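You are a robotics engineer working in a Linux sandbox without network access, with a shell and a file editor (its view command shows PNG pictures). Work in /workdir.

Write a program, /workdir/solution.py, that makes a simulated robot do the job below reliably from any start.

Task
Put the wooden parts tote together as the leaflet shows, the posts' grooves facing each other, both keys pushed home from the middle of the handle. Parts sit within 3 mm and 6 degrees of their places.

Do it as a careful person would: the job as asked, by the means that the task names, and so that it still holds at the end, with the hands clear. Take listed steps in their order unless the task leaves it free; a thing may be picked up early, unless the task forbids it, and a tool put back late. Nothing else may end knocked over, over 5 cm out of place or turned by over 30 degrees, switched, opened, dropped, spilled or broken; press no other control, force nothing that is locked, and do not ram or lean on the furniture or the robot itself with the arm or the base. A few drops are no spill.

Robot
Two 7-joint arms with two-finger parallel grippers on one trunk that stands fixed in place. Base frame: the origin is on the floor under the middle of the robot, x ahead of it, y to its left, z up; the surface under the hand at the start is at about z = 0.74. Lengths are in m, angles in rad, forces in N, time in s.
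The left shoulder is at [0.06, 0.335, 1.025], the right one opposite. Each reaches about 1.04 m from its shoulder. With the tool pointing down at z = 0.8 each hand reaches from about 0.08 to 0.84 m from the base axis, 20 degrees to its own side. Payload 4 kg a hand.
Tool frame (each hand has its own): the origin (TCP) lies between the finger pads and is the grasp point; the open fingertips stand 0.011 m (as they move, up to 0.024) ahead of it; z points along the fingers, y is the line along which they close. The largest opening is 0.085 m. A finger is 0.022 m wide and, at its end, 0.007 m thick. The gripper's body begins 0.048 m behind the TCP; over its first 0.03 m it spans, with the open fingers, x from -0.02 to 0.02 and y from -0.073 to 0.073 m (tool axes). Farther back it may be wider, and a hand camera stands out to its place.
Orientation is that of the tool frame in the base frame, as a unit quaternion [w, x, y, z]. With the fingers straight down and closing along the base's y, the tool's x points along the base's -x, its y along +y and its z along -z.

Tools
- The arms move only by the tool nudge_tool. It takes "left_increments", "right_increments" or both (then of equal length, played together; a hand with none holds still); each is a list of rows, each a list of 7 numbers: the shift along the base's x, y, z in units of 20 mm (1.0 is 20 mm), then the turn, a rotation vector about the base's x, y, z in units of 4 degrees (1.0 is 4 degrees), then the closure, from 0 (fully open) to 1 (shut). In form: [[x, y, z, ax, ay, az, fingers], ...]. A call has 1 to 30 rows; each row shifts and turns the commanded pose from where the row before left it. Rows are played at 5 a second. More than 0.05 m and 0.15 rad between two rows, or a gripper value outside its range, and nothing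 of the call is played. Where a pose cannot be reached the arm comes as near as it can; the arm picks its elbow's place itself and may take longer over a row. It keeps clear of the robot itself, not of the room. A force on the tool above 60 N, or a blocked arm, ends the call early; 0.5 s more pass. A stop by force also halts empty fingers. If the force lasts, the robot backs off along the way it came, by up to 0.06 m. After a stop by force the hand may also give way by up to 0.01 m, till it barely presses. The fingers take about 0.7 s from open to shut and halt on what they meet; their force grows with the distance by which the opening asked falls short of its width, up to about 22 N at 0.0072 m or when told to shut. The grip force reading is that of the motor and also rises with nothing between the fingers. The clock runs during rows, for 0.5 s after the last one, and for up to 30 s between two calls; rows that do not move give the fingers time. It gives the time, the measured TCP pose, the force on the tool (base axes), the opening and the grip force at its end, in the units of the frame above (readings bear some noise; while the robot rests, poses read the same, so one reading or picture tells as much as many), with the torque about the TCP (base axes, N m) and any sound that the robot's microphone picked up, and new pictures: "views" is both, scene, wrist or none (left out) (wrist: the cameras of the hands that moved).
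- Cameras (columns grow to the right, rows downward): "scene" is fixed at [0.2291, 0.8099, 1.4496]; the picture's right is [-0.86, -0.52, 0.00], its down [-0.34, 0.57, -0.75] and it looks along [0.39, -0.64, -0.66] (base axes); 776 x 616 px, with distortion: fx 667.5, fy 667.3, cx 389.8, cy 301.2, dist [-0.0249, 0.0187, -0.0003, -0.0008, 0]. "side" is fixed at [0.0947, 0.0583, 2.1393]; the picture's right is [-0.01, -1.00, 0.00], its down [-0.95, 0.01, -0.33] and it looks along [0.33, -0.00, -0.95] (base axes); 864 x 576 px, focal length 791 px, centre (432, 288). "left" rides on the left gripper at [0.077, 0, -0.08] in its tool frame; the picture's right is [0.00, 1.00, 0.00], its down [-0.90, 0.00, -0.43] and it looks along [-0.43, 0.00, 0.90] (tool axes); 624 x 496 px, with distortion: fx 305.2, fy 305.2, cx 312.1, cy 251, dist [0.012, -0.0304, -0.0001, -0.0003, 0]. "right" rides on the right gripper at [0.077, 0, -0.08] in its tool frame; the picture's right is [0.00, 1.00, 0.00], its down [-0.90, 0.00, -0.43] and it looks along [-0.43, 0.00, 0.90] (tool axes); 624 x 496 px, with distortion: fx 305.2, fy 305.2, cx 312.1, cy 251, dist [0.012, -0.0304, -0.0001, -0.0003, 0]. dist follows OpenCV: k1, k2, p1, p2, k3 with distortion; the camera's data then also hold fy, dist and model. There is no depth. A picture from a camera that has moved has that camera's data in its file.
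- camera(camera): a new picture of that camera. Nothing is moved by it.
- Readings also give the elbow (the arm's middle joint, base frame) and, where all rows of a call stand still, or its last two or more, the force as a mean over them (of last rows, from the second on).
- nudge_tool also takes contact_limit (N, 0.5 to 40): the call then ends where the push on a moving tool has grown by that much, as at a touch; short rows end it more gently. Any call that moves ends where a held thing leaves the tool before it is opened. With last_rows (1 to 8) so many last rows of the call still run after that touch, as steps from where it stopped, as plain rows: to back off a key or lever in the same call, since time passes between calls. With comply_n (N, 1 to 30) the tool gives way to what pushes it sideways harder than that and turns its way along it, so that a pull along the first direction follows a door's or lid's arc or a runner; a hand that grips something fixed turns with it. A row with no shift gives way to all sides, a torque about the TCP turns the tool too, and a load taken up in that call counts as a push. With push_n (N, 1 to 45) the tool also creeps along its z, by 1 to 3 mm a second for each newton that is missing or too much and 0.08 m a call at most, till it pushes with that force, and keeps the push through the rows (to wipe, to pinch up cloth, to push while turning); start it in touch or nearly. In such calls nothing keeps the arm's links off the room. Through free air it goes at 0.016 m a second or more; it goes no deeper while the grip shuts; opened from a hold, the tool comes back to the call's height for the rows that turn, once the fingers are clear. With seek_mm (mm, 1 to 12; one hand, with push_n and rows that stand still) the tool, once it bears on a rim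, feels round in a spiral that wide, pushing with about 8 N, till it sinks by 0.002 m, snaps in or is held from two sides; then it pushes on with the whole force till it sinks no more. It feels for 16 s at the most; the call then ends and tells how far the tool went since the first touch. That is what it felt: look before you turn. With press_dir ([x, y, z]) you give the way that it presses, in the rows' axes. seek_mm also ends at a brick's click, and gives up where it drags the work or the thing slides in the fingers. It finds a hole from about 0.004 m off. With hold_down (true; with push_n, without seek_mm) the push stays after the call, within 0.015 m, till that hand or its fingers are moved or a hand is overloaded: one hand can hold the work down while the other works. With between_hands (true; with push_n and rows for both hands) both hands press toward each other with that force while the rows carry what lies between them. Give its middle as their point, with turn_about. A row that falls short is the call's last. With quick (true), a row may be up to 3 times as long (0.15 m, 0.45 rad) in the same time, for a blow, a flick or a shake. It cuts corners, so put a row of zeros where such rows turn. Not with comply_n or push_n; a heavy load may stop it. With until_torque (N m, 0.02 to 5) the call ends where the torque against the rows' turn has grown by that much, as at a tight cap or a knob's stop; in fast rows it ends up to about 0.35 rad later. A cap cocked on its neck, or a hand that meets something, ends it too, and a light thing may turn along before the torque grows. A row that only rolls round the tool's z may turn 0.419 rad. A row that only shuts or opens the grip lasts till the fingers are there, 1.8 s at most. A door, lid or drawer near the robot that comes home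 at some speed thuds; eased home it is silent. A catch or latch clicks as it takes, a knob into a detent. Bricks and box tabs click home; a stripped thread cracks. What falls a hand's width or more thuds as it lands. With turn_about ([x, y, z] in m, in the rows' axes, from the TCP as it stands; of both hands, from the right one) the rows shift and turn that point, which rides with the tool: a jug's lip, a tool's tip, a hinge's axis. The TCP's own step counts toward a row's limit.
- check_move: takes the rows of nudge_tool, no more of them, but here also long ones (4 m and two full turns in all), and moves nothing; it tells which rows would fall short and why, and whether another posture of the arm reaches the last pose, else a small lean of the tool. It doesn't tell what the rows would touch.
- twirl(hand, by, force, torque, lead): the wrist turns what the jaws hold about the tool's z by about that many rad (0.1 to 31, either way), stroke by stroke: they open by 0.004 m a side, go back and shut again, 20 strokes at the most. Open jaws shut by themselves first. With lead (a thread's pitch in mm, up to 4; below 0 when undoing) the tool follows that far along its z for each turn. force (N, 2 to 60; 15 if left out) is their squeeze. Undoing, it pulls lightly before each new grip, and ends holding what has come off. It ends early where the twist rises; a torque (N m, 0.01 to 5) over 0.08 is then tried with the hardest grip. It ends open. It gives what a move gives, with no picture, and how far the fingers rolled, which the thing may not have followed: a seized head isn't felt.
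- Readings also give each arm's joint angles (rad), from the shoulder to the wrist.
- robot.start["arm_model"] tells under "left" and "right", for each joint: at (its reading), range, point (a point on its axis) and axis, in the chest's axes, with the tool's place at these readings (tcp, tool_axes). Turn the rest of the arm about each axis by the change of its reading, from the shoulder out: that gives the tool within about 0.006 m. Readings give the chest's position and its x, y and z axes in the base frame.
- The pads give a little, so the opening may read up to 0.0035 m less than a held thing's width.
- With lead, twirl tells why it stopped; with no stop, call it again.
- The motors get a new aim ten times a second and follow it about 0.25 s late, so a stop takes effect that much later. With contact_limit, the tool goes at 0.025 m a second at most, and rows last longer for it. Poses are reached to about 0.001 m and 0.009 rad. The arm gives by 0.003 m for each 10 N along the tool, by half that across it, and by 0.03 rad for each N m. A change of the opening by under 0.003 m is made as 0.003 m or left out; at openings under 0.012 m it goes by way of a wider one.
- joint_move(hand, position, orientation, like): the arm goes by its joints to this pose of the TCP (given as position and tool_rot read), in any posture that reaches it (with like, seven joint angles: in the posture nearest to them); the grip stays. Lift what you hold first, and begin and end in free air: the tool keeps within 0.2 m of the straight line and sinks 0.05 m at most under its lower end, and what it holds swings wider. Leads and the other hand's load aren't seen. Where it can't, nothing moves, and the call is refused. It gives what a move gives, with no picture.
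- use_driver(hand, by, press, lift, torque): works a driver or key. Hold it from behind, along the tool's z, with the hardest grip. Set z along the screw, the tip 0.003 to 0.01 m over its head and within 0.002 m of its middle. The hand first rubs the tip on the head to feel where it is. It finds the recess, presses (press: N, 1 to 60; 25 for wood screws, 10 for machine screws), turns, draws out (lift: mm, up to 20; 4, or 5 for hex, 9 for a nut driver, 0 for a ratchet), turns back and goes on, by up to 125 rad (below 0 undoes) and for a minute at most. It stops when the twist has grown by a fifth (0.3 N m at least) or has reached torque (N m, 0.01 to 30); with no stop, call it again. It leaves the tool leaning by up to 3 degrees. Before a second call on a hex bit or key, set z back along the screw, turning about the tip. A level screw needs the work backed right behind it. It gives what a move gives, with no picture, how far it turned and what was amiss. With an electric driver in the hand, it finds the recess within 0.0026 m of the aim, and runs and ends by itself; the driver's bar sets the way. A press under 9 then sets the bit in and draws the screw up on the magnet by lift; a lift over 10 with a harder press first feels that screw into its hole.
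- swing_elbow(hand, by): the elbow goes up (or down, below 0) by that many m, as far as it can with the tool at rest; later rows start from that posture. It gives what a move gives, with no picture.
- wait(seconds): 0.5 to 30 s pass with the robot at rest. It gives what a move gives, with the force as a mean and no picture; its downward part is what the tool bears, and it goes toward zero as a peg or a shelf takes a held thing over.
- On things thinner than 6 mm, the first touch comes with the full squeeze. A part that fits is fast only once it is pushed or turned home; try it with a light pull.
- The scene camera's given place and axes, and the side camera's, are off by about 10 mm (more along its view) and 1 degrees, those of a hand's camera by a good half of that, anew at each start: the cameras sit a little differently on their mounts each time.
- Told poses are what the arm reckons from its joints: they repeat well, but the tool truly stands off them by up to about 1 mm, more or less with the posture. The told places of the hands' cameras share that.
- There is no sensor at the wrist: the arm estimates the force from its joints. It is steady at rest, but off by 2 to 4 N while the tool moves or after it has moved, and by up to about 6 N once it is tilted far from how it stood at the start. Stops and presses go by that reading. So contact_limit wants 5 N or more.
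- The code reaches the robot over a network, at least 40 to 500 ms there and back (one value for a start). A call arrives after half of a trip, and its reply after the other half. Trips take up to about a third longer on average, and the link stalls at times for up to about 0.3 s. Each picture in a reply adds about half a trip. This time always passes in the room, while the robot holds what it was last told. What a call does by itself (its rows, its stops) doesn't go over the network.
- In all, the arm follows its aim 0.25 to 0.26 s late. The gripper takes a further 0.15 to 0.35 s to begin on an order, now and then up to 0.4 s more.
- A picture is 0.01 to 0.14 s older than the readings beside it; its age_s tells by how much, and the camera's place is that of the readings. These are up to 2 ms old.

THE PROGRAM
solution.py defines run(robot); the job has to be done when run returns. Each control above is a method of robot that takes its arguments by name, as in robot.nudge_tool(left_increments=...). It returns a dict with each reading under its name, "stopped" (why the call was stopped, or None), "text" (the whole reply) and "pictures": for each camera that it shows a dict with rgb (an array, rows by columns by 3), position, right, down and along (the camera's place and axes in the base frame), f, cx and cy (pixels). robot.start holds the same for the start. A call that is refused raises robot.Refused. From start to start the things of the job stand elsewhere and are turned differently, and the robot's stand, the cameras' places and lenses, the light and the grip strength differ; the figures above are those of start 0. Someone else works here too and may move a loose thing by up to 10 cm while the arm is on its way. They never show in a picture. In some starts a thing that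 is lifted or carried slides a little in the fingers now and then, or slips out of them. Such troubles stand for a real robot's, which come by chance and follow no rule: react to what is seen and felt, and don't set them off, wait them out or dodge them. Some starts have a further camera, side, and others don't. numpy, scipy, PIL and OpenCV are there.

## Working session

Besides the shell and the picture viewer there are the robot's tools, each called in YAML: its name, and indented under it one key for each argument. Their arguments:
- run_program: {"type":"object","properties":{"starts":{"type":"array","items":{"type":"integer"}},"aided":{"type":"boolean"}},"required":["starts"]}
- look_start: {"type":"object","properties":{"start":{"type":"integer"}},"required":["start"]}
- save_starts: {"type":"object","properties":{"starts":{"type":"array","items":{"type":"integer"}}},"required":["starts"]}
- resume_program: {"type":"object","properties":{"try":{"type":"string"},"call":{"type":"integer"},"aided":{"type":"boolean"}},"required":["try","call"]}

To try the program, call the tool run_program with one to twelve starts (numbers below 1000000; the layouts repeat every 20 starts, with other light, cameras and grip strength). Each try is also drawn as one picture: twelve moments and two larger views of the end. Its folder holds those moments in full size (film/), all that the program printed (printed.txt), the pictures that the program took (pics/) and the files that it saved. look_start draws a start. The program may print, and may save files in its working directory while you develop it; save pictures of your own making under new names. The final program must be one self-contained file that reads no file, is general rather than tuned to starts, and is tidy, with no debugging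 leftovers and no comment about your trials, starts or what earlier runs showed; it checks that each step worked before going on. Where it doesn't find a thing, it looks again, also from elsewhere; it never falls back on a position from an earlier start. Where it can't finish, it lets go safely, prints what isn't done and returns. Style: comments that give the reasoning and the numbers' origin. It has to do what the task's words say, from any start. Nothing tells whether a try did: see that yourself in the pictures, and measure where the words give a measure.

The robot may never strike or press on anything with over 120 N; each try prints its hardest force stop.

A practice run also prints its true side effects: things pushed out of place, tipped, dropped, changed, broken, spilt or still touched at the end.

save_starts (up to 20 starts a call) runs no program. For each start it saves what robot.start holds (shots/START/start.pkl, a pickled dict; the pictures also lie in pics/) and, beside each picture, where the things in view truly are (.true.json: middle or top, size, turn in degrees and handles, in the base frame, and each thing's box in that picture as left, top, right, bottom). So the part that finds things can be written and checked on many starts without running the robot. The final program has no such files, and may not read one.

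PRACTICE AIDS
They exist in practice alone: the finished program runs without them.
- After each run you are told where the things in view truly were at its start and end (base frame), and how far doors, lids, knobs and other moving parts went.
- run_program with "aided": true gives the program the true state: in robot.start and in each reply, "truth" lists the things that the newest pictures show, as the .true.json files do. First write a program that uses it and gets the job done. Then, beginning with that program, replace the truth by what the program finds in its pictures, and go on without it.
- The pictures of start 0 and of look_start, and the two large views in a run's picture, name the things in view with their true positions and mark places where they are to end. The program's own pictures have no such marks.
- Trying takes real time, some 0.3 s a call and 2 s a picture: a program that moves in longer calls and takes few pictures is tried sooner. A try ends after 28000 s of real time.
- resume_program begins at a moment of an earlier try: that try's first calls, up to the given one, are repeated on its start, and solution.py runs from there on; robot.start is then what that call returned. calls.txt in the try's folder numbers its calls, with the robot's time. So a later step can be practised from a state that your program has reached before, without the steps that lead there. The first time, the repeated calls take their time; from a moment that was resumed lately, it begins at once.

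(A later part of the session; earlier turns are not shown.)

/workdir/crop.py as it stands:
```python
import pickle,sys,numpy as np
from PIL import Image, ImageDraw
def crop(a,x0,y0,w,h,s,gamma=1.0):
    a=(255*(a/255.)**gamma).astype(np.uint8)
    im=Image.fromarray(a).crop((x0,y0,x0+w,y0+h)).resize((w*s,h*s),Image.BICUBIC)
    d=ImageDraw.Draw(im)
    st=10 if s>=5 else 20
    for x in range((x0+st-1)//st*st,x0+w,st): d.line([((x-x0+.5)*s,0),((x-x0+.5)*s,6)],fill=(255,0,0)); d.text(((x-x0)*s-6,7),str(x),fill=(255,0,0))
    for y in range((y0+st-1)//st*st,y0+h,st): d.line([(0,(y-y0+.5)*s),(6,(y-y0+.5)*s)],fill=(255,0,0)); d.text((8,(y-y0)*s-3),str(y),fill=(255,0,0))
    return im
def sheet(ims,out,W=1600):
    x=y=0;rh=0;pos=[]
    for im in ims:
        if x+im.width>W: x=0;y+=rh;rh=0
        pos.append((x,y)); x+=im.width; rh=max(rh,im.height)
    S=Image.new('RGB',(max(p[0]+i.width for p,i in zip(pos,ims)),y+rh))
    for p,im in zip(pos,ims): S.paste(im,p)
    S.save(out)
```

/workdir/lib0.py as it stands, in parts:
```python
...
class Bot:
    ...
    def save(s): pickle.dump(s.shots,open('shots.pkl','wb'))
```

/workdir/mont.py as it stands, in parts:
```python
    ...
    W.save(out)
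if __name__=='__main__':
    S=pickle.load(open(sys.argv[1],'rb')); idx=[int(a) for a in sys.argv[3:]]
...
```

View /workdir/v/a.png

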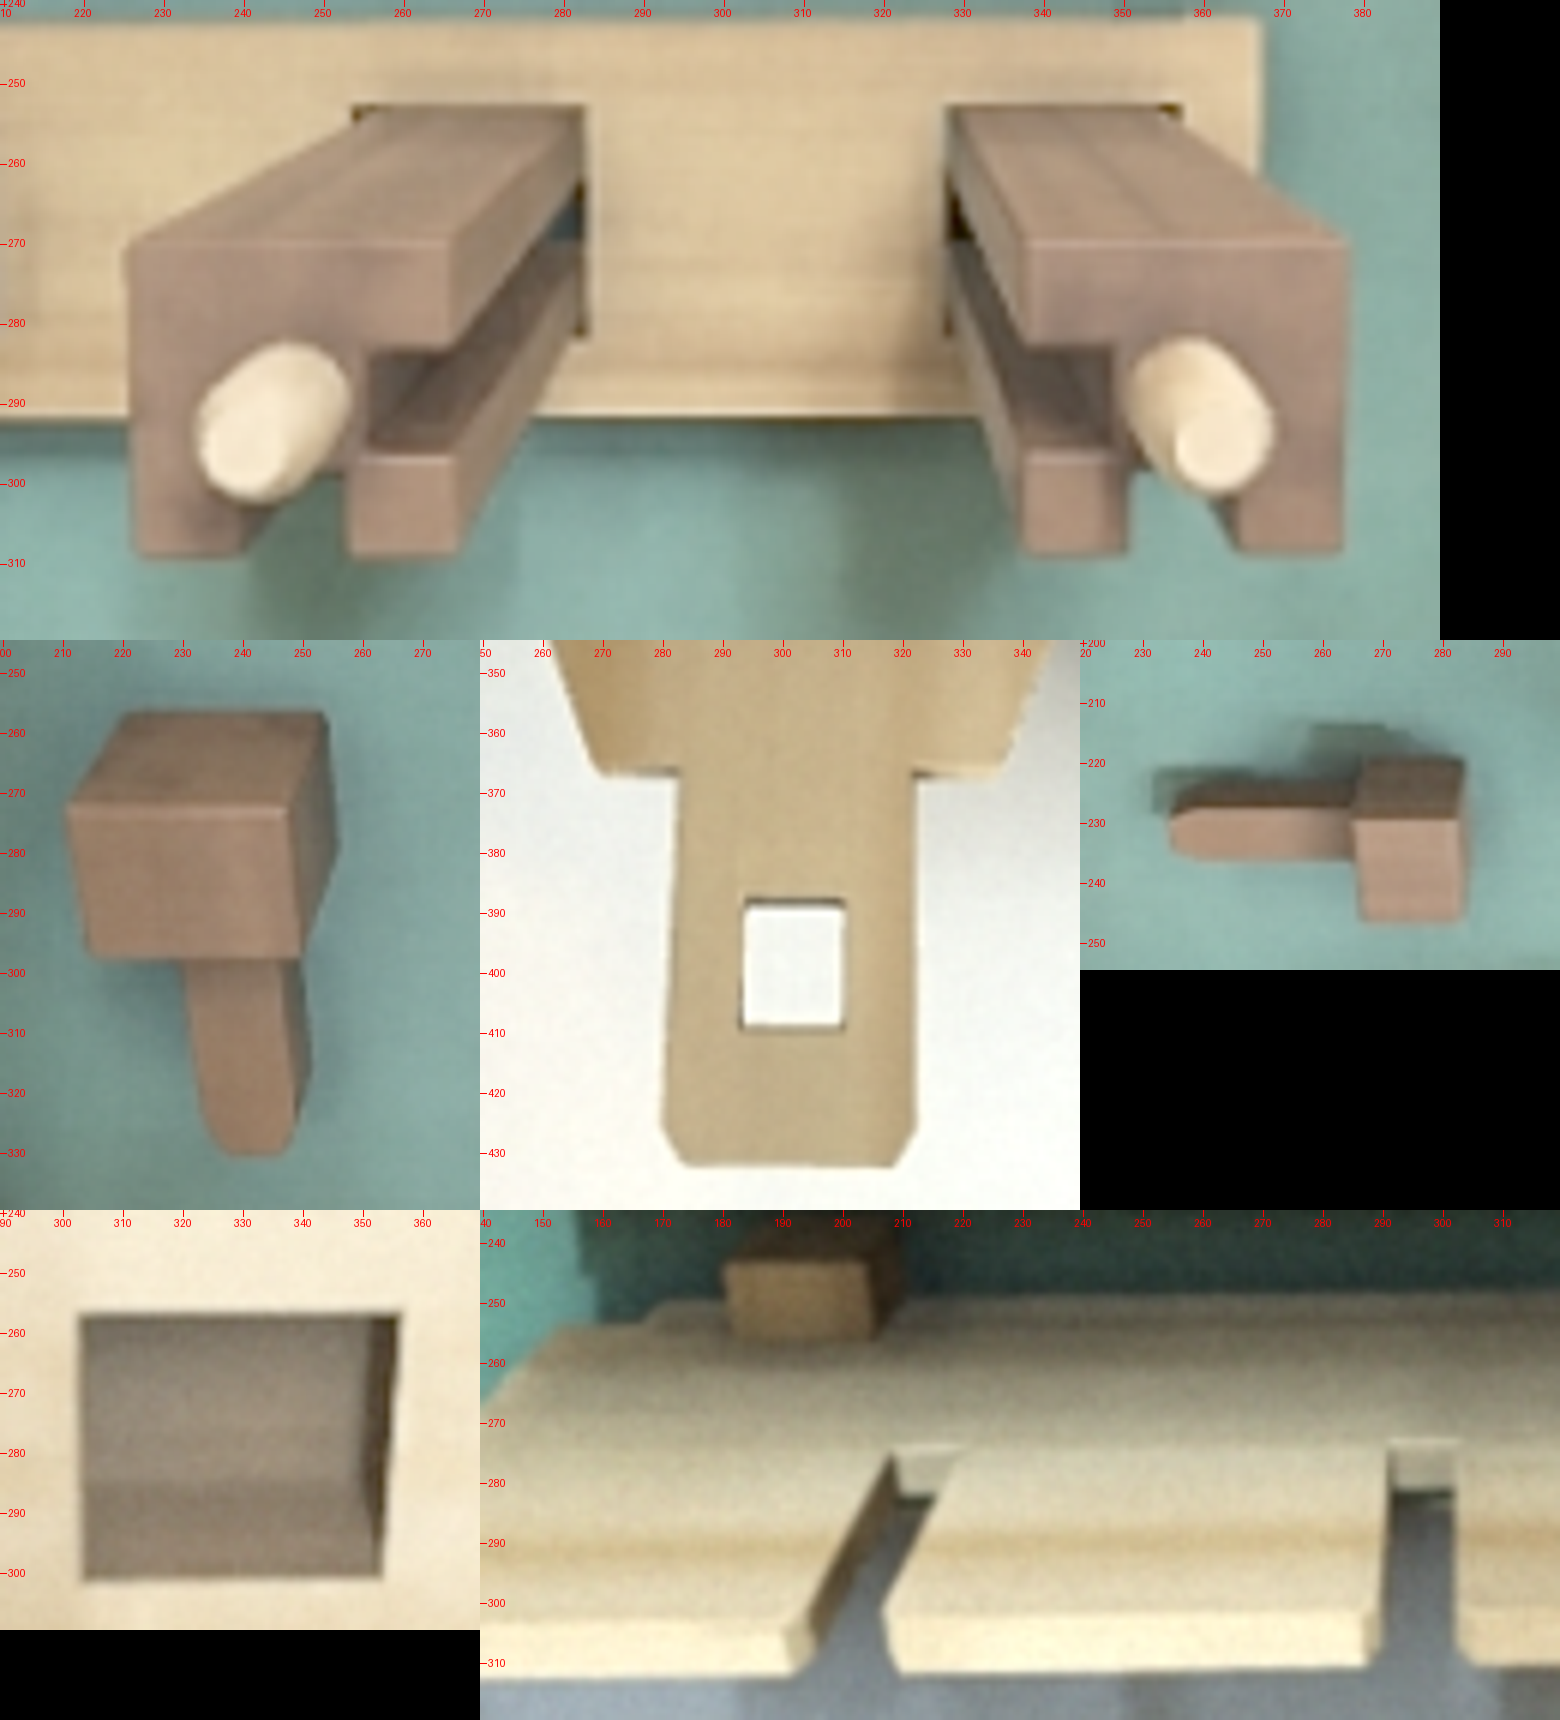

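```bash
mkdir -p /workdir/dev; cd /workdir/dev; cat > geo.py <<'E'
import numpy as np, cv2
from scipy.spatial.transform import Rotation as Rot
from scipy.ndimage import map_coordinates
def T(p=(0,0,0),R=None):
    M=np.eye(4); M[:3,3]=p
    if R is not None: M[:3,:3]=R
    return M
def Rz(d): return Rot.from_euler('z',d,degrees=True).as_matrix()
def Ry(d): return Rot.from_euler('y',d,degrees=True).as_matrix()
def Rx(d): return Rot.from_euler('x',d,degrees=True).as_matrix()
def exp6(v): return T(v[:3],Rot.from_rotvec(v[3:]).as_matrix())
def app(M,P): return P@M[:3,:3].T+M[:3,3]
inv=np.linalg.inv
def rect(x,y,w,h): return [(x-w/2,y-h/2),(x+w/2,y-h/2),(x+w/2,y+h/2),(x-w/2,y+h/2)]
def circ(x,y,d,n=16): return [(x+d/2*np.cos(a),y+d/2*np.sin(a)) for a in np.arange(n)*2*np.pi/n]
def mirror(half): return list(half)+[(-u,v) for u,v in half[::-1]]
FLAT=np.eye(4)
UPRIGHT=T(R=np.array([[0,0,1],[1,0,0],[0,1,0.]]))   # u->y, v->z, w->x
def prism(loops,lo,hi,M=FLAT,marks=(),solid=True):
    E=[]
    for L in loops:
        for a,b in zip(L,L[1:]+L[:1]):
            E+=[[(*a,lo),(*b,lo)],[(*a,hi),(*b,hi)],[(*a,lo),(*a,hi)]]
    for L in marks:
        for a,b in zip(L,L[1:]+L[:1]): E+=[[(*a,lo),(*b,lo)],[(*a,hi),(*b,hi)]]
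    S=[]
    if solid:
        segs=[(a,b) for L in loops for a,b in zip(L,L[1:]+L[:1])]
        vs=sorted({round(p[1],6) for L in loops for p in L})
        for v0,v1 in zip(vs,vs[1:]):
            m=(v0+v1)/2; c=[]
            for a,b in segs:
                if (a[1]-m)*(b[1]-m)<0:
                    k=(b[0]-a[0])/(b[1]-a[1]); c.append((a[0]+k*(m-a[1]),k))
            c.sort()
            for (u0,k0),(u1,k1) in zip(c[::2],c[1::2]):
                P=np.array([[-1,k0,0,u0-k0*m],[1,-k1,0,k1*m-u1],[0,-1,0,v0],[0,1,0,-v1],[0,0,-1,lo],[0,0,1,-hi]],float)
                S.append(P/np.linalg.norm(P[:,:3],axis=1,keepdims=True))
    return app(M,np.array(E,float)),np.array(S).reshape(-1,6,4)@inv(M)
def join(*sh): return np.concatenate([s[0] for s in sh]),np.concatenate([s[1] for s in sh])
def moved(sh,M): return app(M,sh[0]),sh[1]@inv(M)
def box(x,y,w,h,lo,hi): return prism([rect(x,y,w,h)],lo,hi)
def first_hit(S,o,D):
    """t of first hit along o+t*D, and index"""
    S=S.astype(np.float32); num=-(S[:,:,:3]@o.astype(np.float32)+S[:,:,3])
    D=D.astype(np.float32)
    tin=np.zeros((len(D),len(S)),np.float32); tout=np.full_like(tin,1e9)
    for k in range(6):
        den=D@S[:,k,:3].T; den[den==0]=1e-12
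        t=num[:,k]/den
        np.maximum(tin,np.where(den<0,t,0),out=tin); np.minimum(tout,np.where(den>0,t,1e9),out=tout)
    tin[tin>=tout]=np.inf
    i=tin.argmin(1); return tin[np.arange(len(D)),i],i
class Cam:
    def __init__(s,p):
        s.rgb=p['rgb']; s.f=np.array([p['f'],p.get('fy',p['f'])]); s.c=np.array([p['cx'],p['cy']])
        s.dist=np.array(p.get('dist',np.zeros(5)),float)
        R=np.array([p['right'],p['down'],p['along']],float).T; u,_,vt=np.linalg.svd(R)
        s.told=T(np.array(p['position'])*1000,u@vt); s.h,s.w=s.rgb.shape[:2]
    def proj(s,P):
        z=np.maximum(P[...,2],1.); x=P[...,0]/z; y=P[...,1]/z; r=np.minimum(x*x+y*y,2.4); k1,k2,p1,p2,k3=s.dist
        g=1+r*(k1+r*(k2+r*k3))
        return np.stack([x*g+2*p1*x*y+p2*(r+2*x*x),y*g+p1*(r+2*y*y)+2*p2*x*y],-1)*s.f+s.c
E
cat > pmodel.py <<'E'
from geo import *
P0=dict(bx0=-195,bx1=135,by0=-415,by1=415,bt=14,
 base_w=168,base_l=262,base_t=16,sock=23,sx=60,sy=107,gw=7,gl=182,sock_d=12,
 stx=89,sty=90,stw=10,stl=40,sth=8,sty2=136,
 h_x=-160,h_y=0,h_w=36,h_l=262,h_lo=8,h_hi=20,h_sy=107,h_sw=7,h_sl=24,h_by=70,h_bw=8,h_bl=56,
 r_l=236,r_w=22,r_lo=8,r_hi=17,r_hy=107,r_hd=9,r_by=70,r_bw=8,r_bl=100,
 s_l=199,s_h=79,s_t=6,
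 l_l=203,l_h=66,l_t=6,l_tab=6,l_tl=180,l_sp=50,l_sw=7,l_sz=36,l_ch=1.5,
 e_w=109,e_h=170,e_t=6,e_z1=79,e_w1=92,e_z2=135,e_w2=40,e_tw=23,e_hw=10,e_h0=149,e_h1=160,e_ch=2,
 d_l=113,d_h=60,d_t=6,d_sw=7,d_sz=30,
 p_w=22,p_h=97,p_gw=7,p_gd=6,p_d=8,
 k_x=-135,k_y=-280,k_w=36,k_l=216,k_h=10,k_s=23,
 b_w=10,b_l=14,b_h=12,b_gap=3.5,b_ys=66,b_yl=66,b_ye=36,b_yd=36,
 key_w=16,key_hl=14,key_l=38,key_sw=8,key_sh=8,key_z=8,key_x=-34)
def build(p):
    class A: pass
    a=A(); a.__dict__.update(p); out={}
    out['board']=prism([[(a.bx0,a.by0),(a.bx1,a.by0),(a.bx1,a.by1),(a.bx0,a.by1)]],-a.bt,0)
    holes=[rect(i*a.sx,j*a.sy,a.sock,a.sock) for i in(1,-1) for j in(1,-1)]+[rect(0,0,a.gw,a.gl)]
    out['base']=join(prism([rect(0,0,a.base_w,a.base_l)]+holes,0,a.base_t))
    out['stops']=join(*[box(i*a.stx,j*a.sty,a.stw,a.stl,0,a.sth) for i in(1,-1) for j in(1,-1)],*[box(0,j*a.sty2,a.stl,a.stw,0,a.sth) for j in(1,-1)])
    out['handle']=moved(prism([rect(0,0,a.h_w,a.h_l)]+[rect(0,j*a.h_sy,a.h_sl,a.h_sw) for j in(1,-1)],a.h_lo,a.h_hi),T((a.h_x,a.h_y,0)))
    out['bearers']=join(*[box(a.h_x,j*a.h_by,a.h_bl,a.h_bw,0,a.h_lo) for j in(1,-1)],*[box(-115,285+j*a.r_by,a.r_bl,a.r_bw,0,a.r_lo) for j in(1,-1)])
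    rail=prism([rect(0,0,a.r_w,a.r_l)],a.r_lo,a.r_hi,marks=[circ(0,j*a.r_hy,a.r_hd) for j in(1,-1)])
    side=prism([rect(0,a.s_h/2,a.s_l,a.s_h)],-a.s_t/2,a.s_t/2,UPRIGHT)
    w=a.l_sw/2;c=a.l_ch
    top=[]
    for y in(a.l_sp,0,-a.l_sp): top+=[(y+w+c,a.l_h),(y+w,a.l_h-2*c),(y+w,a.l_sz),(y-w,a.l_sz),(y-w,a.l_h-2*c),(y-w-c,a.l_h)]
    half=[(a.l_tl/2,0),(a.l_tl/2,a.l_tab),(a.l_l/2,a.l_tab),(a.l_l/2,a.l_h)]
    long=prism([half+top+[(-u,v) for u,v in half[::-1]]],-a.l_t/2,a.l_t/2,UPRIGHT)
    end=prism([mirror([(a.e_w/2,0),(a.e_w/2,a.e_z1),(a.e_w1/2,a.e_z1),(a.e_w2/2,a.e_z2),(a.e_tw/2,a.e_z2),(a.e_tw/2,a.e_h-2*a.e_ch),(a.e_tw/2-a.e_ch,a.e_h)]),rect(0,(a.e_h0+a.e_h1)/2,a.e_hw,a.e_h1-a.e_h0)],-a.e_t/2,a.e_t/2,UPRIGHT)
    short=prism([mirror([(a.d_sw/2,a.d_sz),(a.d_sw/2,2*c),(a.d_sw/2+c,0),(a.d_l/2,0),(a.d_l/2,a.d_h)])],-a.d_t/2,a.d_t/2,UPRIGHT)
    h=a.p_w/2;g=a.p_gw/2;d=h-a.p_gd
    post=prism([[(-h,-h),(h,-h),(h,-g),(d,-g),(d,g),(h,g),(h,h),(g,h),(g,d),(-g,d),(-g,h),(-h,h)]],0,a.p_h)
    dow=prism([circ(0,0,a.p_d,8)],a.p_h,107); post=(post[0],np.concatenate([post[1],dow[1]]))
    blocks=[]
    def put(n,sh,x,y,by=None,yaw=0):
        out[n]=moved(sh,T((x,y,0),Rz(yaw)))
        if by: blocks.extend(box(x+i*(a.b_gap+a.b_w/2),y+j*by,a.b_w,a.b_l,0,a.b_h) for i in(1,-1) for j in(1,-1))
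    put('rail0',rail,-85,285);put('rail1',rail,-145,285)
    put('side0',side,40,285,a.b_ys);put('side1',side,-15,285,a.b_ys);put('long',long,95,285,a.b_yl)
    put('end0',end,95,-205,a.b_ye);put('end1',end,95,-345,a.b_ye)
    put('short0',short,30,-205,a.b_yd);put('short1',short,30,-345,a.b_yd);put('short2',short,-35,-205,a.b_yd)
    for i,yaw in enumerate((-90,0,-90,180)): put(f'post{i}',post,-135,-190-60*i,yaw=yaw)
    out['rack']=prism([rect(a.k_x,a.k_y,a.k_w,a.k_l)]+[rect(-135,-190-60*i,a.k_s,a.k_s) for i in range(4)],0,a.k_h)
    out['blocks']=join(*blocks)
    x0=-a.key_l/2
    key=join(box(x0+a.key_hl/2,0,a.key_hl,a.key_w,0,a.key_w),box(a.key_hl/2,0,a.key_l-a.key_hl,a.key_sw,a.key_z-a.key_sh/2,a.key_z+a.key_sh/2))
    put('key0',key,a.key_x,-315);put('key1',key,a.key_x,-375)
    return out
def gripper():
    # open fingers, tool frame
    sh=[]
    for s in(1,-1):
        sh.append(box(0,s*47,23,10,-27,12)); sh.append(box(0,s*55,30,42,-60,-22)); sh.append(box(0,s*40,42,60,-90,-45))
    return join(*sh)
E
cat > fitdims.py <<'E'
import pickle,sys,json,os
from pmodel import *
from PIL import Image
from scipy.optimize import least_squares
S=pickle.load(open('../runs/003_start9/shots.pkl','rb'))
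K=T((520,20,754))
cams=[Cam(p) for p in S]
tools=[inv(K)@T(p['tcp'][0]*1000,p['tcp'][1]) for p in S]
G=gripper()
def samples(cam,C,tool,model,step=6):
    E=np.concatenate([m[0] for m in model.values()]); So=np.concatenate([m[1] for m in model.values()]+[moved(G,tool)[1]])
    Ec=app(inv(C),E); L=np.linalg.norm(E[:,1]-E[:,0],axis=1); dist=np.maximum(np.linalg.norm(Ec.mean(1),axis=1)-L/3,60)
    n=np.clip((L*cam.f[0]/dist/step).astype(int),1,80)
    ei=np.repeat(np.arange(len(E)),n); fr=np.concatenate([(np.arange(k)+.5)/k for k in n])
    Pc=Ec[ei,0]+(Ec[ei,1]-Ec[ei,0])*fr[:,None]; uv=cam.proj(Pc)
    ok=(Pc[:,2]>20)&(uv>6).all(1)&(uv[:,0]<cam.w-6)&(uv[:,1]<cam.h-6)&(np.hypot(Pc[:,0],Pc[:,1])<1.35*Pc[:,2])
    ei,fr,Pc,uv=ei[ok],fr[ok],Pc[ok],uv[ok]
    D=Pc@C[:3,:3].T; t,_=first_hit(So,C[:3,3],D); ok=(1-t)*np.linalg.norm(D,axis=1)<0.3
    ei,fr,Pc,uv=ei[ok],fr[ok],Pc[ok],uv[ok]
    d=(Ec[ei,1]-Ec[ei,0]); d/=np.linalg.norm(d,axis=1,keepdims=True)+1e-9
    tg=cam.proj(Pc+d*.1)-uv; ln=np.linalg.norm(tg,axis=1); ok=ln>.01; tg/=ln[:,None]+1e-12
    return ei[ok],fr[ok],uv[ok],np.stack([-tg[:,1],tg[:,0]],1)[ok]
def measure(cam,uv,nr,R):
    if not hasattr(cam,'g'): cam.g=cv2.GaussianBlur(np.sqrt(cam.rgb.astype(np.float32)+10),(0,0),0.6)
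    s=np.arange(-R-1,R+1.01,.5); tg=np.stack([nr[:,1],-nr[:,0]],1)
    prof=0
    for k in(-1.5,0,1.5):
        Q=(uv[:,None]+s[None,:,None]*nr[:,None]+k*tg[:,None]).astype(np.float32)
        prof=prof+cv2.remap(cam.g,Q[...,0],Q[...,1],cv2.INTER_CUBIC,borderMode=cv2.BORDER_REPLICATE)/3
    g=np.linalg.norm(prof[:,2:]-prof[:,:-2],axis=2); s=s[1:-1]
    pk=(g[:,1:-1]>=g[:,:-2])&(g[:,1:-1]>g[:,2:])
    sc=np.where(pk,g[:,1:-1]*np.exp(-.5*(s[1:-1]/R)**2*2),0); i=sc.argmax(1)+1; r=np.arange(len(g))
    a,b,c=g[r,i-1],g[r,i],g[r,i+1]
    off=s[i]+.25*(a-c)/np.minimum(a-2*b+c,-1e-6)
    return off,np.where(sc.max(1)>0,b,0)
def overlay(i,C,model,sc=2):
    cam=cams[i]; ei,fr,uv,nr=samples(cam,C,tools[i],model,2)
    im=cv2.resize(cam.rgb,None,fx=sc,fy=sc,interpolation=cv2.INTER_CUBIC)
    for u,v in (uv+.5)*sc-.5: im[int(round(v)),int(round(u))]=(255,0,0)
    return im
def fit(p,C,names,ranges,idx):
    p=dict(p)
    for R in ranges:
        model=build(p); E=np.concatenate([m[0] for m in model.values()])
        dE=[]
        for n in names:
            q=dict(p); q[n]+=.01; dE.append((np.concatenate([m[0] for m in build(q).values()])-E)/.01)
        N=len(names); H=np.zeros((N+6*len(idx),)*2); g=np.zeros(len(H)); st=[]
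        for k,i in enumerate(idx):
            cam=cams[i]; ei,fr,uv,nr=samples(cam,C[i],tools[i],model); off,w=measure(cam,uv,nr,R)
            ok=w>.35; ei,fr,uv,nr,off,w=[x[ok] for x in(ei,fr,uv,nr,off,w)]
            X=E[ei,0]+(E[ei,1]-E[ei,0])*fr[:,None]; Ci=inv(C[i]); Pc=app(Ci,X)
            Jp=np.stack([((cam.proj(Pc+e*.01)-uv)*nr).sum(1)/.01 for e in np.eye(3)],1)
            Jc=np.concatenate([-Jp,-np.cross(Pc,Jp)],1); Jw=Jp@Ci[:3,:3]
            Jn=np.array([((d[ei,0]+(d[ei,1]-d[ei,0])*fr[:,None])*Jw).sum(1) for d in dE]).reshape(N,len(ei)).T
            J=np.concatenate([Jn,Jc],1); ww=np.minimum(w/1.5,1)/(1+(off/(R/3))**2)
            ix=np.r_[np.arange(N),N+6*k+np.arange(6)]
            H[np.ix_(ix,ix)]+=J.T@(J*ww[:,None]); g[ix]+=J.T@(ww*off); st.append(np.median(abs(off)))
        H+=np.diag([.5]*N+[.05,.05,.05,3e3,3e3,3e3]*len(idx))
        d=np.linalg.solve(H,g); sd=np.sqrt(np.diag(inv(H)))*.5
        for k,n in enumerate(names): p[n]+=d[k]*1.3
        for k,i in enumerate(idx): C[i]=C[i]@exp6(d[N+6*k:N+6*k+6]*1.3)
    print('med',np.round(st,2)); print({n:(round(float(p[n]),2),round(float(s),2)) for n,s in zip(names,sd)})
    return p
if __name__=='__main__':
    C=[inv(K)@c.told for c in cams]
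    for i,p in enumerate(S):
        if p['cam']=='left': C[i]=C[i]@T((5.5,-3,0))
    m=build(P0)
    ims=[overlay(i,C[i],m,2) for i in(0,14,13,1)]
    Image.fromarray(np.vstack([np.hstack(ims[:2]),np.hstack(ims[2:])])).save('../v/a.png')
E
python3 fitdims.py
```

```text
(no output)
```

View /workdir/v/a.png

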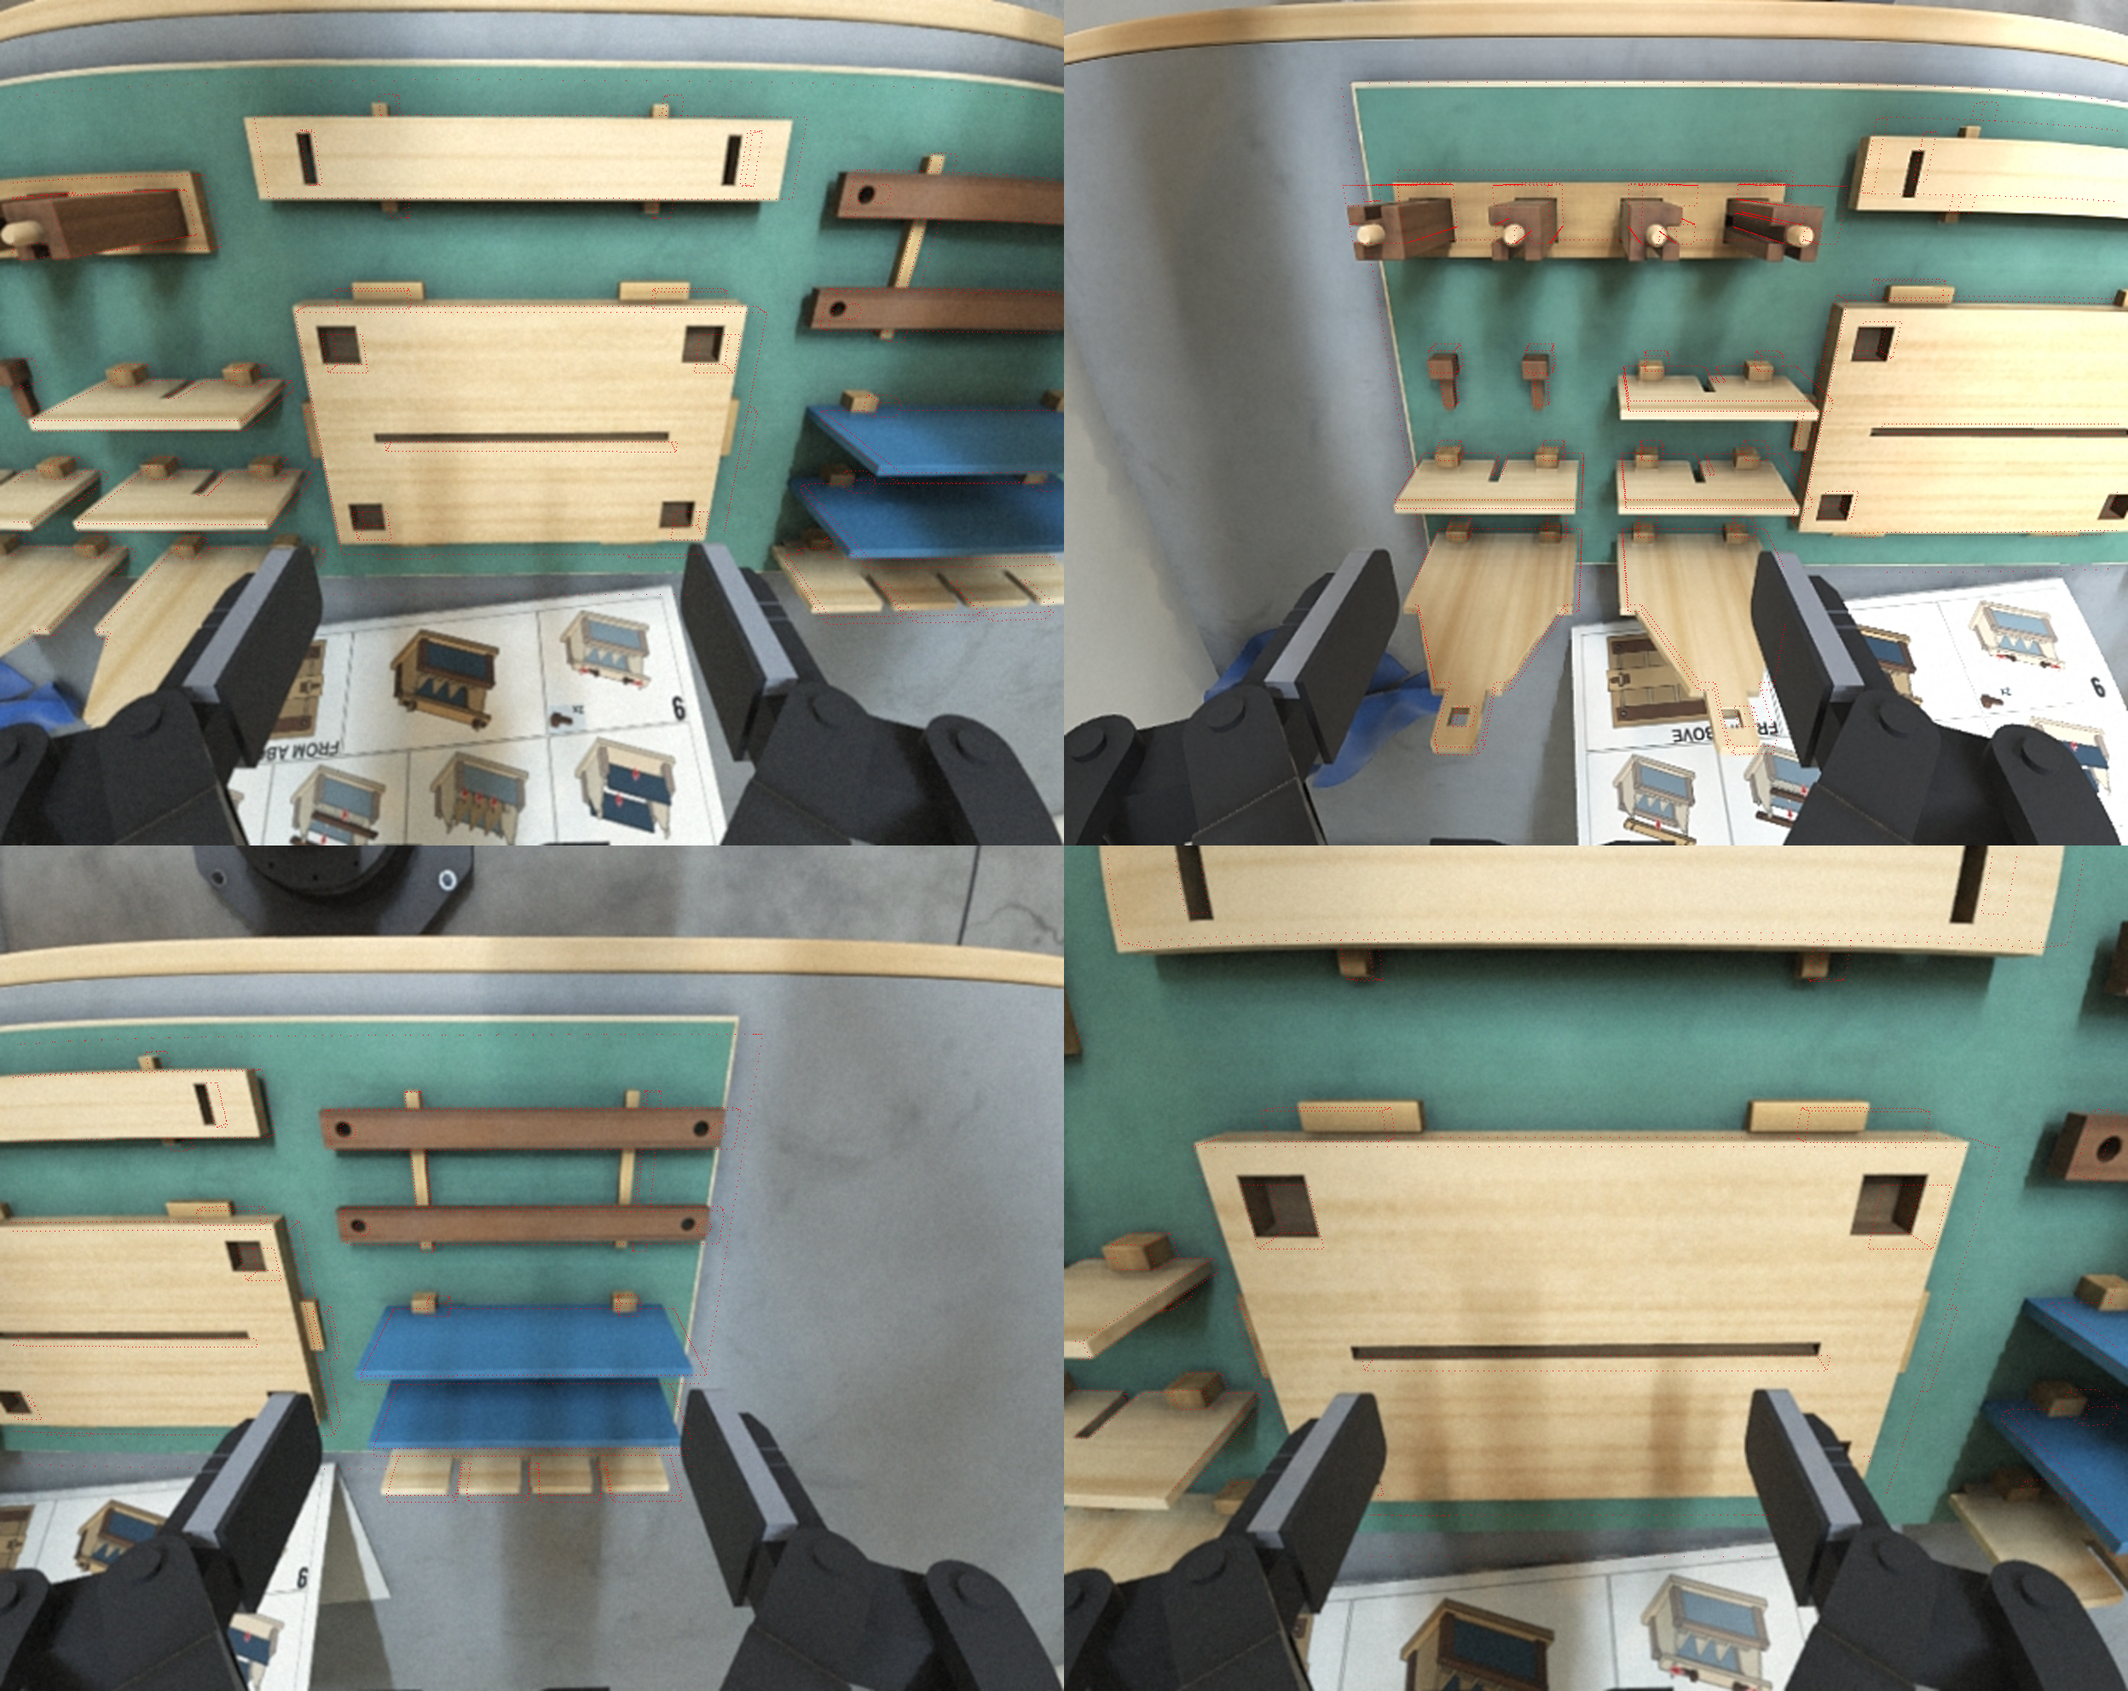

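```bash
cd /workdir/dev; cat > f1.py <<'E'
from fitdims import *
def pts(cam_i,C,uv,z):
    cam=cams[cam_i]; K_=np.array([[cam.f[0],0,cam.c[0]],[0,cam.f[1],cam.c[1]],[0,0,1]])
    x=cv2.undistortPoints(np.array(uv,float).reshape(-1,1,2),K_,cam.dist)[:,0]; D=np.c_[x,np.ones(len(x))]@C[:3,:3].T
    return np.round(C[:3,3]+D*((z-C[2,3])/D[:,2])[:,None],1)
told=[inv(K)@c.told for c in cams]
def fit_he(hand,p,ranges,he,use):
    idx=[i for i,s in enumerate(S) if s['cam']==hand]
    model={k:v for k,v in build(p).items() if use(k)}; E=np.concatenate([m[0] for m in model.values()])
    for R in ranges:
        H=np.diag([.01]*3+[1e3]*3);g=np.zeros(6);st=[]
        for i in idx:
            C=told[i]@he; cam=cams[i]; ei,fr,uv,nr=samples(cam,C,tools[i],model,10); off,w=measure(cam,uv,nr,R)
            Pc=app(inv(C),E[ei,0]+(E[ei,1]-E[ei,0])*fr[:,None])
            Jp=np.stack([((cam.proj(Pc+e*.01)-uv)*nr).sum(1)/.01 for e in np.eye(3)],1); J=np.concatenate([-Jp,-np.cross(Pc,Jp)],1)
            ww=np.minimum(w/1.5,1)/(1+(off/(R/2))**2); H+=J.T@(J*ww[:,None]); g+=J.T@(ww*off); st.append(np.median(abs(off)))
        he=he@exp6(1.5*np.linalg.solve(H,g))
    print(hand,np.round(he[:3,3],2),np.round(Rot.from_matrix(he[:3,:3]).as_rotvec(degrees=True),2),np.round(st,1))
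    return he
if __name__=='__main__':
    p=dict(P0); p.update(sty=79,sy=106,h_sy=106)
    he={h:fit_he(h,p,[16,14,12,12,10,10,8,8,6,6,4,4,3,3],np.eye(4),lambda k:k not in('stops','blocks','bearers','board')) for h in('left','right')}
    C=[told[i]@he[s['cam']] for i,s in enumerate(S)]
    idx=list(range(len(S)))
    p=fit(p,C,[n for n in p if n not in('r_l','s_l','l_l','e_w','d_l','e_h','s_h')],[6,6,5,5,4,4,3,3,3,2,2,2],idx)
    pickle.dump((p,C),open('fit1.pkl','wb'))
E
time python3 f1.py
```

```text
left [ 5.43 -4.69 -5.98] [-0.66  1.    0.31] [0.5 0.7 0.6 0.4 0.4 0.4 0.5 0.5 0.4 0.6 0.6 0.9 0.8 0.4]
right [ 5.43 -4.35 -8.42] [ 0.05 -0.25 -0.22] [0.6 0.7 0.8 0.6 0.6 0.7 0.5 0.7 0.9 0.9 1.1 0.6 0.7]
med [0.29 0.31 0.31 0.2  0.25 0.26 0.28 0.26 0.27 0.25 0.34 0.34 0.34 0.26
 0.22 0.23 0.28 0.24 0.24 0.25 0.3  0.19 0.24 0.22 0.25 0.22 0.2 ]
{'bx0': (-192.14, 0.05), 'bx1': (142.82, 0.11), 'by0': (-408.28, 0.03), 'by1': (406.88, 0.05), 'bt': (27.37, 0.13), 'base_w': (173.54, 0.03), 'base_l': (254.55, 0.04), 'base_t': (17.3, 0.03), 'sock': (22.31, 0.03), 'sx': (64.55, 0.03), 'sy': (105.04, 0.02), 'gw': (0.0, 0.04), 'gl': (184.75, 0.21), 'sock_d': (12.0, 0.71), 'stx': (91.62, 0.29), 'sty': (76.21, 0.04), 'stw': (12.04, 0.58), 'stl': (39.68, 0.08), 'sth': (7.04, 0.05), 'sty2': (132.04, 0.29), 'h_x': (-159.78, 0.02), 'h_y': (-0.03, 0.02), 'h_w': (36.37, 0.02), 'h_l': (264.18, 0.06), 'h_lo': (7.38, 0.05), 'h_hi': (19.59, 0.04), 'h_sy': (105.06, 0.03), 'h_sw': (6.75, 0.04), 'h_sl': (22.72, 0.08), 'h_by': (69.97, 0.04), 'h_bw': (7.7, 0.07), 'h_bl': (50.0, 0.08), 'r_w': (21.88, 0.02), 'r_lo': (7.51, 0.04), 'r_hi': (16.39, 0.03), 'r_hy': (105.14, 0.03), 'r_hd': (8.75, 0.04), 'r_by': (69.03, 0.03), 'r_bw': (-0.0, 0.04), 'r_bl': (99.13, 0.14), 's_t': (5.8, 0.01), 'l_h': (65.92, 0.04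), 'l_t': (5.69, 0.04), 'l_tab': (6.51, 0.27), 'l_tl': (184.6, 0.42), 'l_sp': (51.0, 0.03), 'l_sw': (6.79, 0.05), 'l_sz': (35.98, 0.15), 'l_ch': (1.29, 0.05), 'e_t': (5.47, 0.04), 'e_z1': (78.62, 0.07), 'e_w1': (90.24, 0.1), 'e_z2': (137.72, 0.07), 'e_w2': (37.94, 0.1), 'e_tw': (21.88, 0.07), 'e_hw': (9.36, 0.12), 'e_h0': (148.99, 0.09), 'e_h1': (159.14, 0.12), 'e_ch': (1.55, 0.07), 'd_h': (59.26, 0.03), 'd_t': (5.94, 0.02), 'd_sw': (6.95, 0.05), 'd_sz': (30.42, 0.11), 'p_w': (21.77, 0.01), 'p_h': (93.27, 0.05), 'p_gw': (7.28, 0.03), 'p_gd': (6.35, 0.04), 'p_d': (8.0, 0.71), 'k_x': (-134.96, 0.02), 'k_y': (-280.0, 0.04), 'k_w': (40.06, 0.03), 'k_l': (220.26, 0.09), 'k_h': (9.58, 0.06), 'k_s': (23.95, 0.04), 'b_w': (10.07, 0.03), 'b_l': (15.49, 0.03), 'b_h': (13.17, 0.04), 'b_gap': (3.58, 0.03), 'b_ys': (70.13, 0.04), 'b_yl': (70.05, 0.09), 'b_ye': (35.08, 0.05), 'b_yd': (35.03, 0.02), 'key_w': (15.41, 0.05), 'key_hl': (12.45, 0.07), 'key_l': (37.82, 0.08), 'key_sw': (7.67, 0.05), 'key_sh': (0.0, 0.12), 'key_z': (6.71, 0.08), 'key_x': (-34.03, 0.04)}
real	0m15.827s
user	0m27.286s
sys	0m0.998s
```

```bash
cd /workdir/dev; cat > f2.py <<'E'
from fitdims import *
import fitdims
p,C0=pickle.load(open('fit1.pkl','rb'))
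p.update(gw=6.8,r_bw=8,r_by=70,key_sh=8,key_z=8,key_hl=13,bt=14,base_t=18,stw=10,stx=92.5,sty2=133,sth=8,h_lo=8,h_hi=20,r_lo=8,r_hi=17,d_h=60,p_h=94,k_h=10,b_h=14,key_w=16)
idx=list(range(len(S)))
for gam in(1,2.2):
    for c in cams: c.g=cv2.GaussianBlur(16*(c.rgb.astype(np.float32)/255)**gam,(0,0),0.6)
    C=list(C0)
    q=fit(p,C,[n for n in p if n not in('r_l','s_l','l_l','e_w','d_l','e_h','s_h','bt','sock_d','p_d')],[2,2,1.5,1.5,1.5,1.5,1.5,1.5],idx)
    if gam==1: pickle.dump((q,C),open('fit2.pkl','wb'))
E
time python3 f2.py | sed 's/(\([-0-9.]*\), [0-9.]*)/\1/g; s/'"'"'//g'
```

```text
med [0.2  0.16 0.13 0.13 0.15 0.19 0.24 0.22 0.23 0.2  0.24 0.18 0.18 0.21
 0.18 0.21 0.24 0.19 0.24 0.24 0.3  0.2  0.18 0.2  0.2  0.17 0.15]
{bx0: -191.65, bx1: 142.28, by0: -408.36, by1: 406.89, base_w: 173.89, base_l: 254.21, base_t: 17.81, sock: 22.34, sx: 64.81, sy: 104.98, gw: 2.88, gl: 185.02, stx: 93.09, sty: 76.18, stw: 9.58, stl: 39.64, sth: 7.32, sty2: 132.98, h_x: -159.88, h_y: -0.02, h_w: 36.23, h_l: 264.12, h_lo: 7.78, h_hi: 19.88, h_sy: 105.0, h_sw: 6.93, h_sl: 22.9, h_by: 69.95, h_bw: 7.6, h_bl: 49.78, r_w: 21.86, r_lo: 8.2, r_hi: 16.76, r_hy: 105.13, r_hd: 8.98, r_by: 70.19, r_bw: 7.47, r_bl: 99.15, s_t: 5.77, l_h: 65.86, l_t: 5.73, l_tab: 6.52, l_tl: 184.32, l_sp: 51.02, l_sw: 6.88, l_sz: 35.72, l_ch: 1.29, e_t: 5.46, e_z1: 78.55, e_w1: 90.27, e_z2: 137.7, e_w2: 37.92, e_tw: 21.85, e_hw: 9.4, e_h0: 149.01, e_h1: 159.21, e_ch: 1.57, d_h: 59.2, d_t: 5.94, d_sw: 7.06, d_sz: 30.52, p_w: 21.74, p_h: 93.49, p_gw: 7.32, p_gd: 6.35, k_x: -135.0, k_y: -280.0, k_w: 40.03, k_l: 220.21, k_h: 9.71, k_s: 24.02, b_w: 10.16, b_l: 15.45, b_h: 13.23, b_gap: 3.5, b_ys: 70.14, b_yl: 70.1, b_ye: 35.1, b_yd: 35.04, key_w: 15.43, key_hl: 12.45, key_l: 37.78, key_sw: 7.63, key_sh: 0.0, key_z: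 6.86, key_x: -34.07}
med [0.16 0.15 0.15 0.11 0.12 0.19 0.22 0.18 0.17 0.17 0.14 0.13 0.13 0.2
 0.19 0.23 0.23 0.19 0.24 0.19 0.34 0.22 0.2  0.19 0.2  0.18 0.14]
{bx0: -190.28, bx1: 142.33, by0: -408.35, by1: 406.94, base_w: 173.64, base_l: 253.94, base_t: 17.95, sock: 22.7, sx: 64.81, sy: 104.94, gw: 2.53, gl: 185.04, stx: 93.05, sty: 76.15, stw: 9.42, stl: 39.42, sth: 7.44, sty2: 132.9, h_x: -159.84, h_y: -0.01, h_w: 36.0, h_l: 263.95, h_lo: 7.96, h_hi: 19.97, h_sy: 104.98, h_sw: 7.23, h_sl: 23.21, h_by: 69.96, h_bw: 7.31, h_bl: 49.64, r_w: 21.69, r_lo: 8.12, r_hi: 16.9, r_hy: 105.13, r_hd: 9.47, r_by: 70.2, r_bw: 7.4, r_bl: 98.84, s_t: 5.63, l_h: 65.85, l_t: 5.66, l_tab: 6.91, l_tl: 184.0, l_sp: 51.02, l_sw: 7.05, l_sz: 35.43, l_ch: 1.31, e_t: 5.36, e_z1: 78.59, e_w1: 90.26, e_z2: 137.77, e_w2: 37.86, e_tw: 21.83, e_hw: 9.41, e_h0: 149.09, e_h1: 159.33, e_ch: 1.53, d_h: 59.25, d_t: 5.78, d_sw: 7.35, d_sz: 30.73, p_w: 21.77, p_h: 93.56, p_gw: 7.51, p_gd: 7.3, k_x: -134.95, k_y: -280.01, k_w: 39.83, k_l: 220.09, k_h: 9.72, k_s: 24.15, b_w: 10.34, b_l: 15.22, b_h: 13.27, b_gap: 3.26, b_ys: 70.14, b_yl: 70.13, b_ye: 35.12, b_yd: 35.06, key_w: 15.45, key_hl: 12.39, key_l: 37.83, key_sw: 7.47, key_sh: 0.0, key_z: 6.99, key_x: -34.06}
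real	0m15.397s
user	0m25.357s
sys	0m1.148s
```

```bash
cd /workdir/dev; cat > f3.py <<'E'
import sys; sys.path.insert(0,'..')
from fitdims import *
from crop import sheet
from PIL import ImageDraw
p,C=pickle.load(open('fit2.pkl','rb'))
p.update(gw=6.8,key_sh=8,key_z=8,key_hl=13,key_w=16)
m=build(p)
def ov(i,x0,y0,w,h,s,gam=1):
    ei,fr,uv,nr=samples(cams[i],C[i],tools[i],m,2)
    a=(255*(cams[i].rgb/255.)**gam).astype(np.uint8)
    im=Image.fromarray(a).crop((x0,y0,x0+w,y0+h)).resize((w*s,h*s),Image.BICUBIC); d=ImageDraw.Draw(im)
    for u,v in (uv-[x0,y0]+.5)*s: d.rectangle([u-1,v-1,u,v],fill=(255,0,0))
    return im
sheet([ov(2,260,365,70,40,6),ov(9,280,10,60,55,6),ov(19,200,245,80,95,5,.6),ov(23,220,200,80,55,5,.6),ov(15,310,240,80,80,5,.6),ov(2,290,240,80,70,5,.6),ov(3,240,210,200,130,3),ov(17,200,150,140,230,2,.7)],'../v/a.png',1300)
E
python3 f3.py
```

```text
(no output)
```

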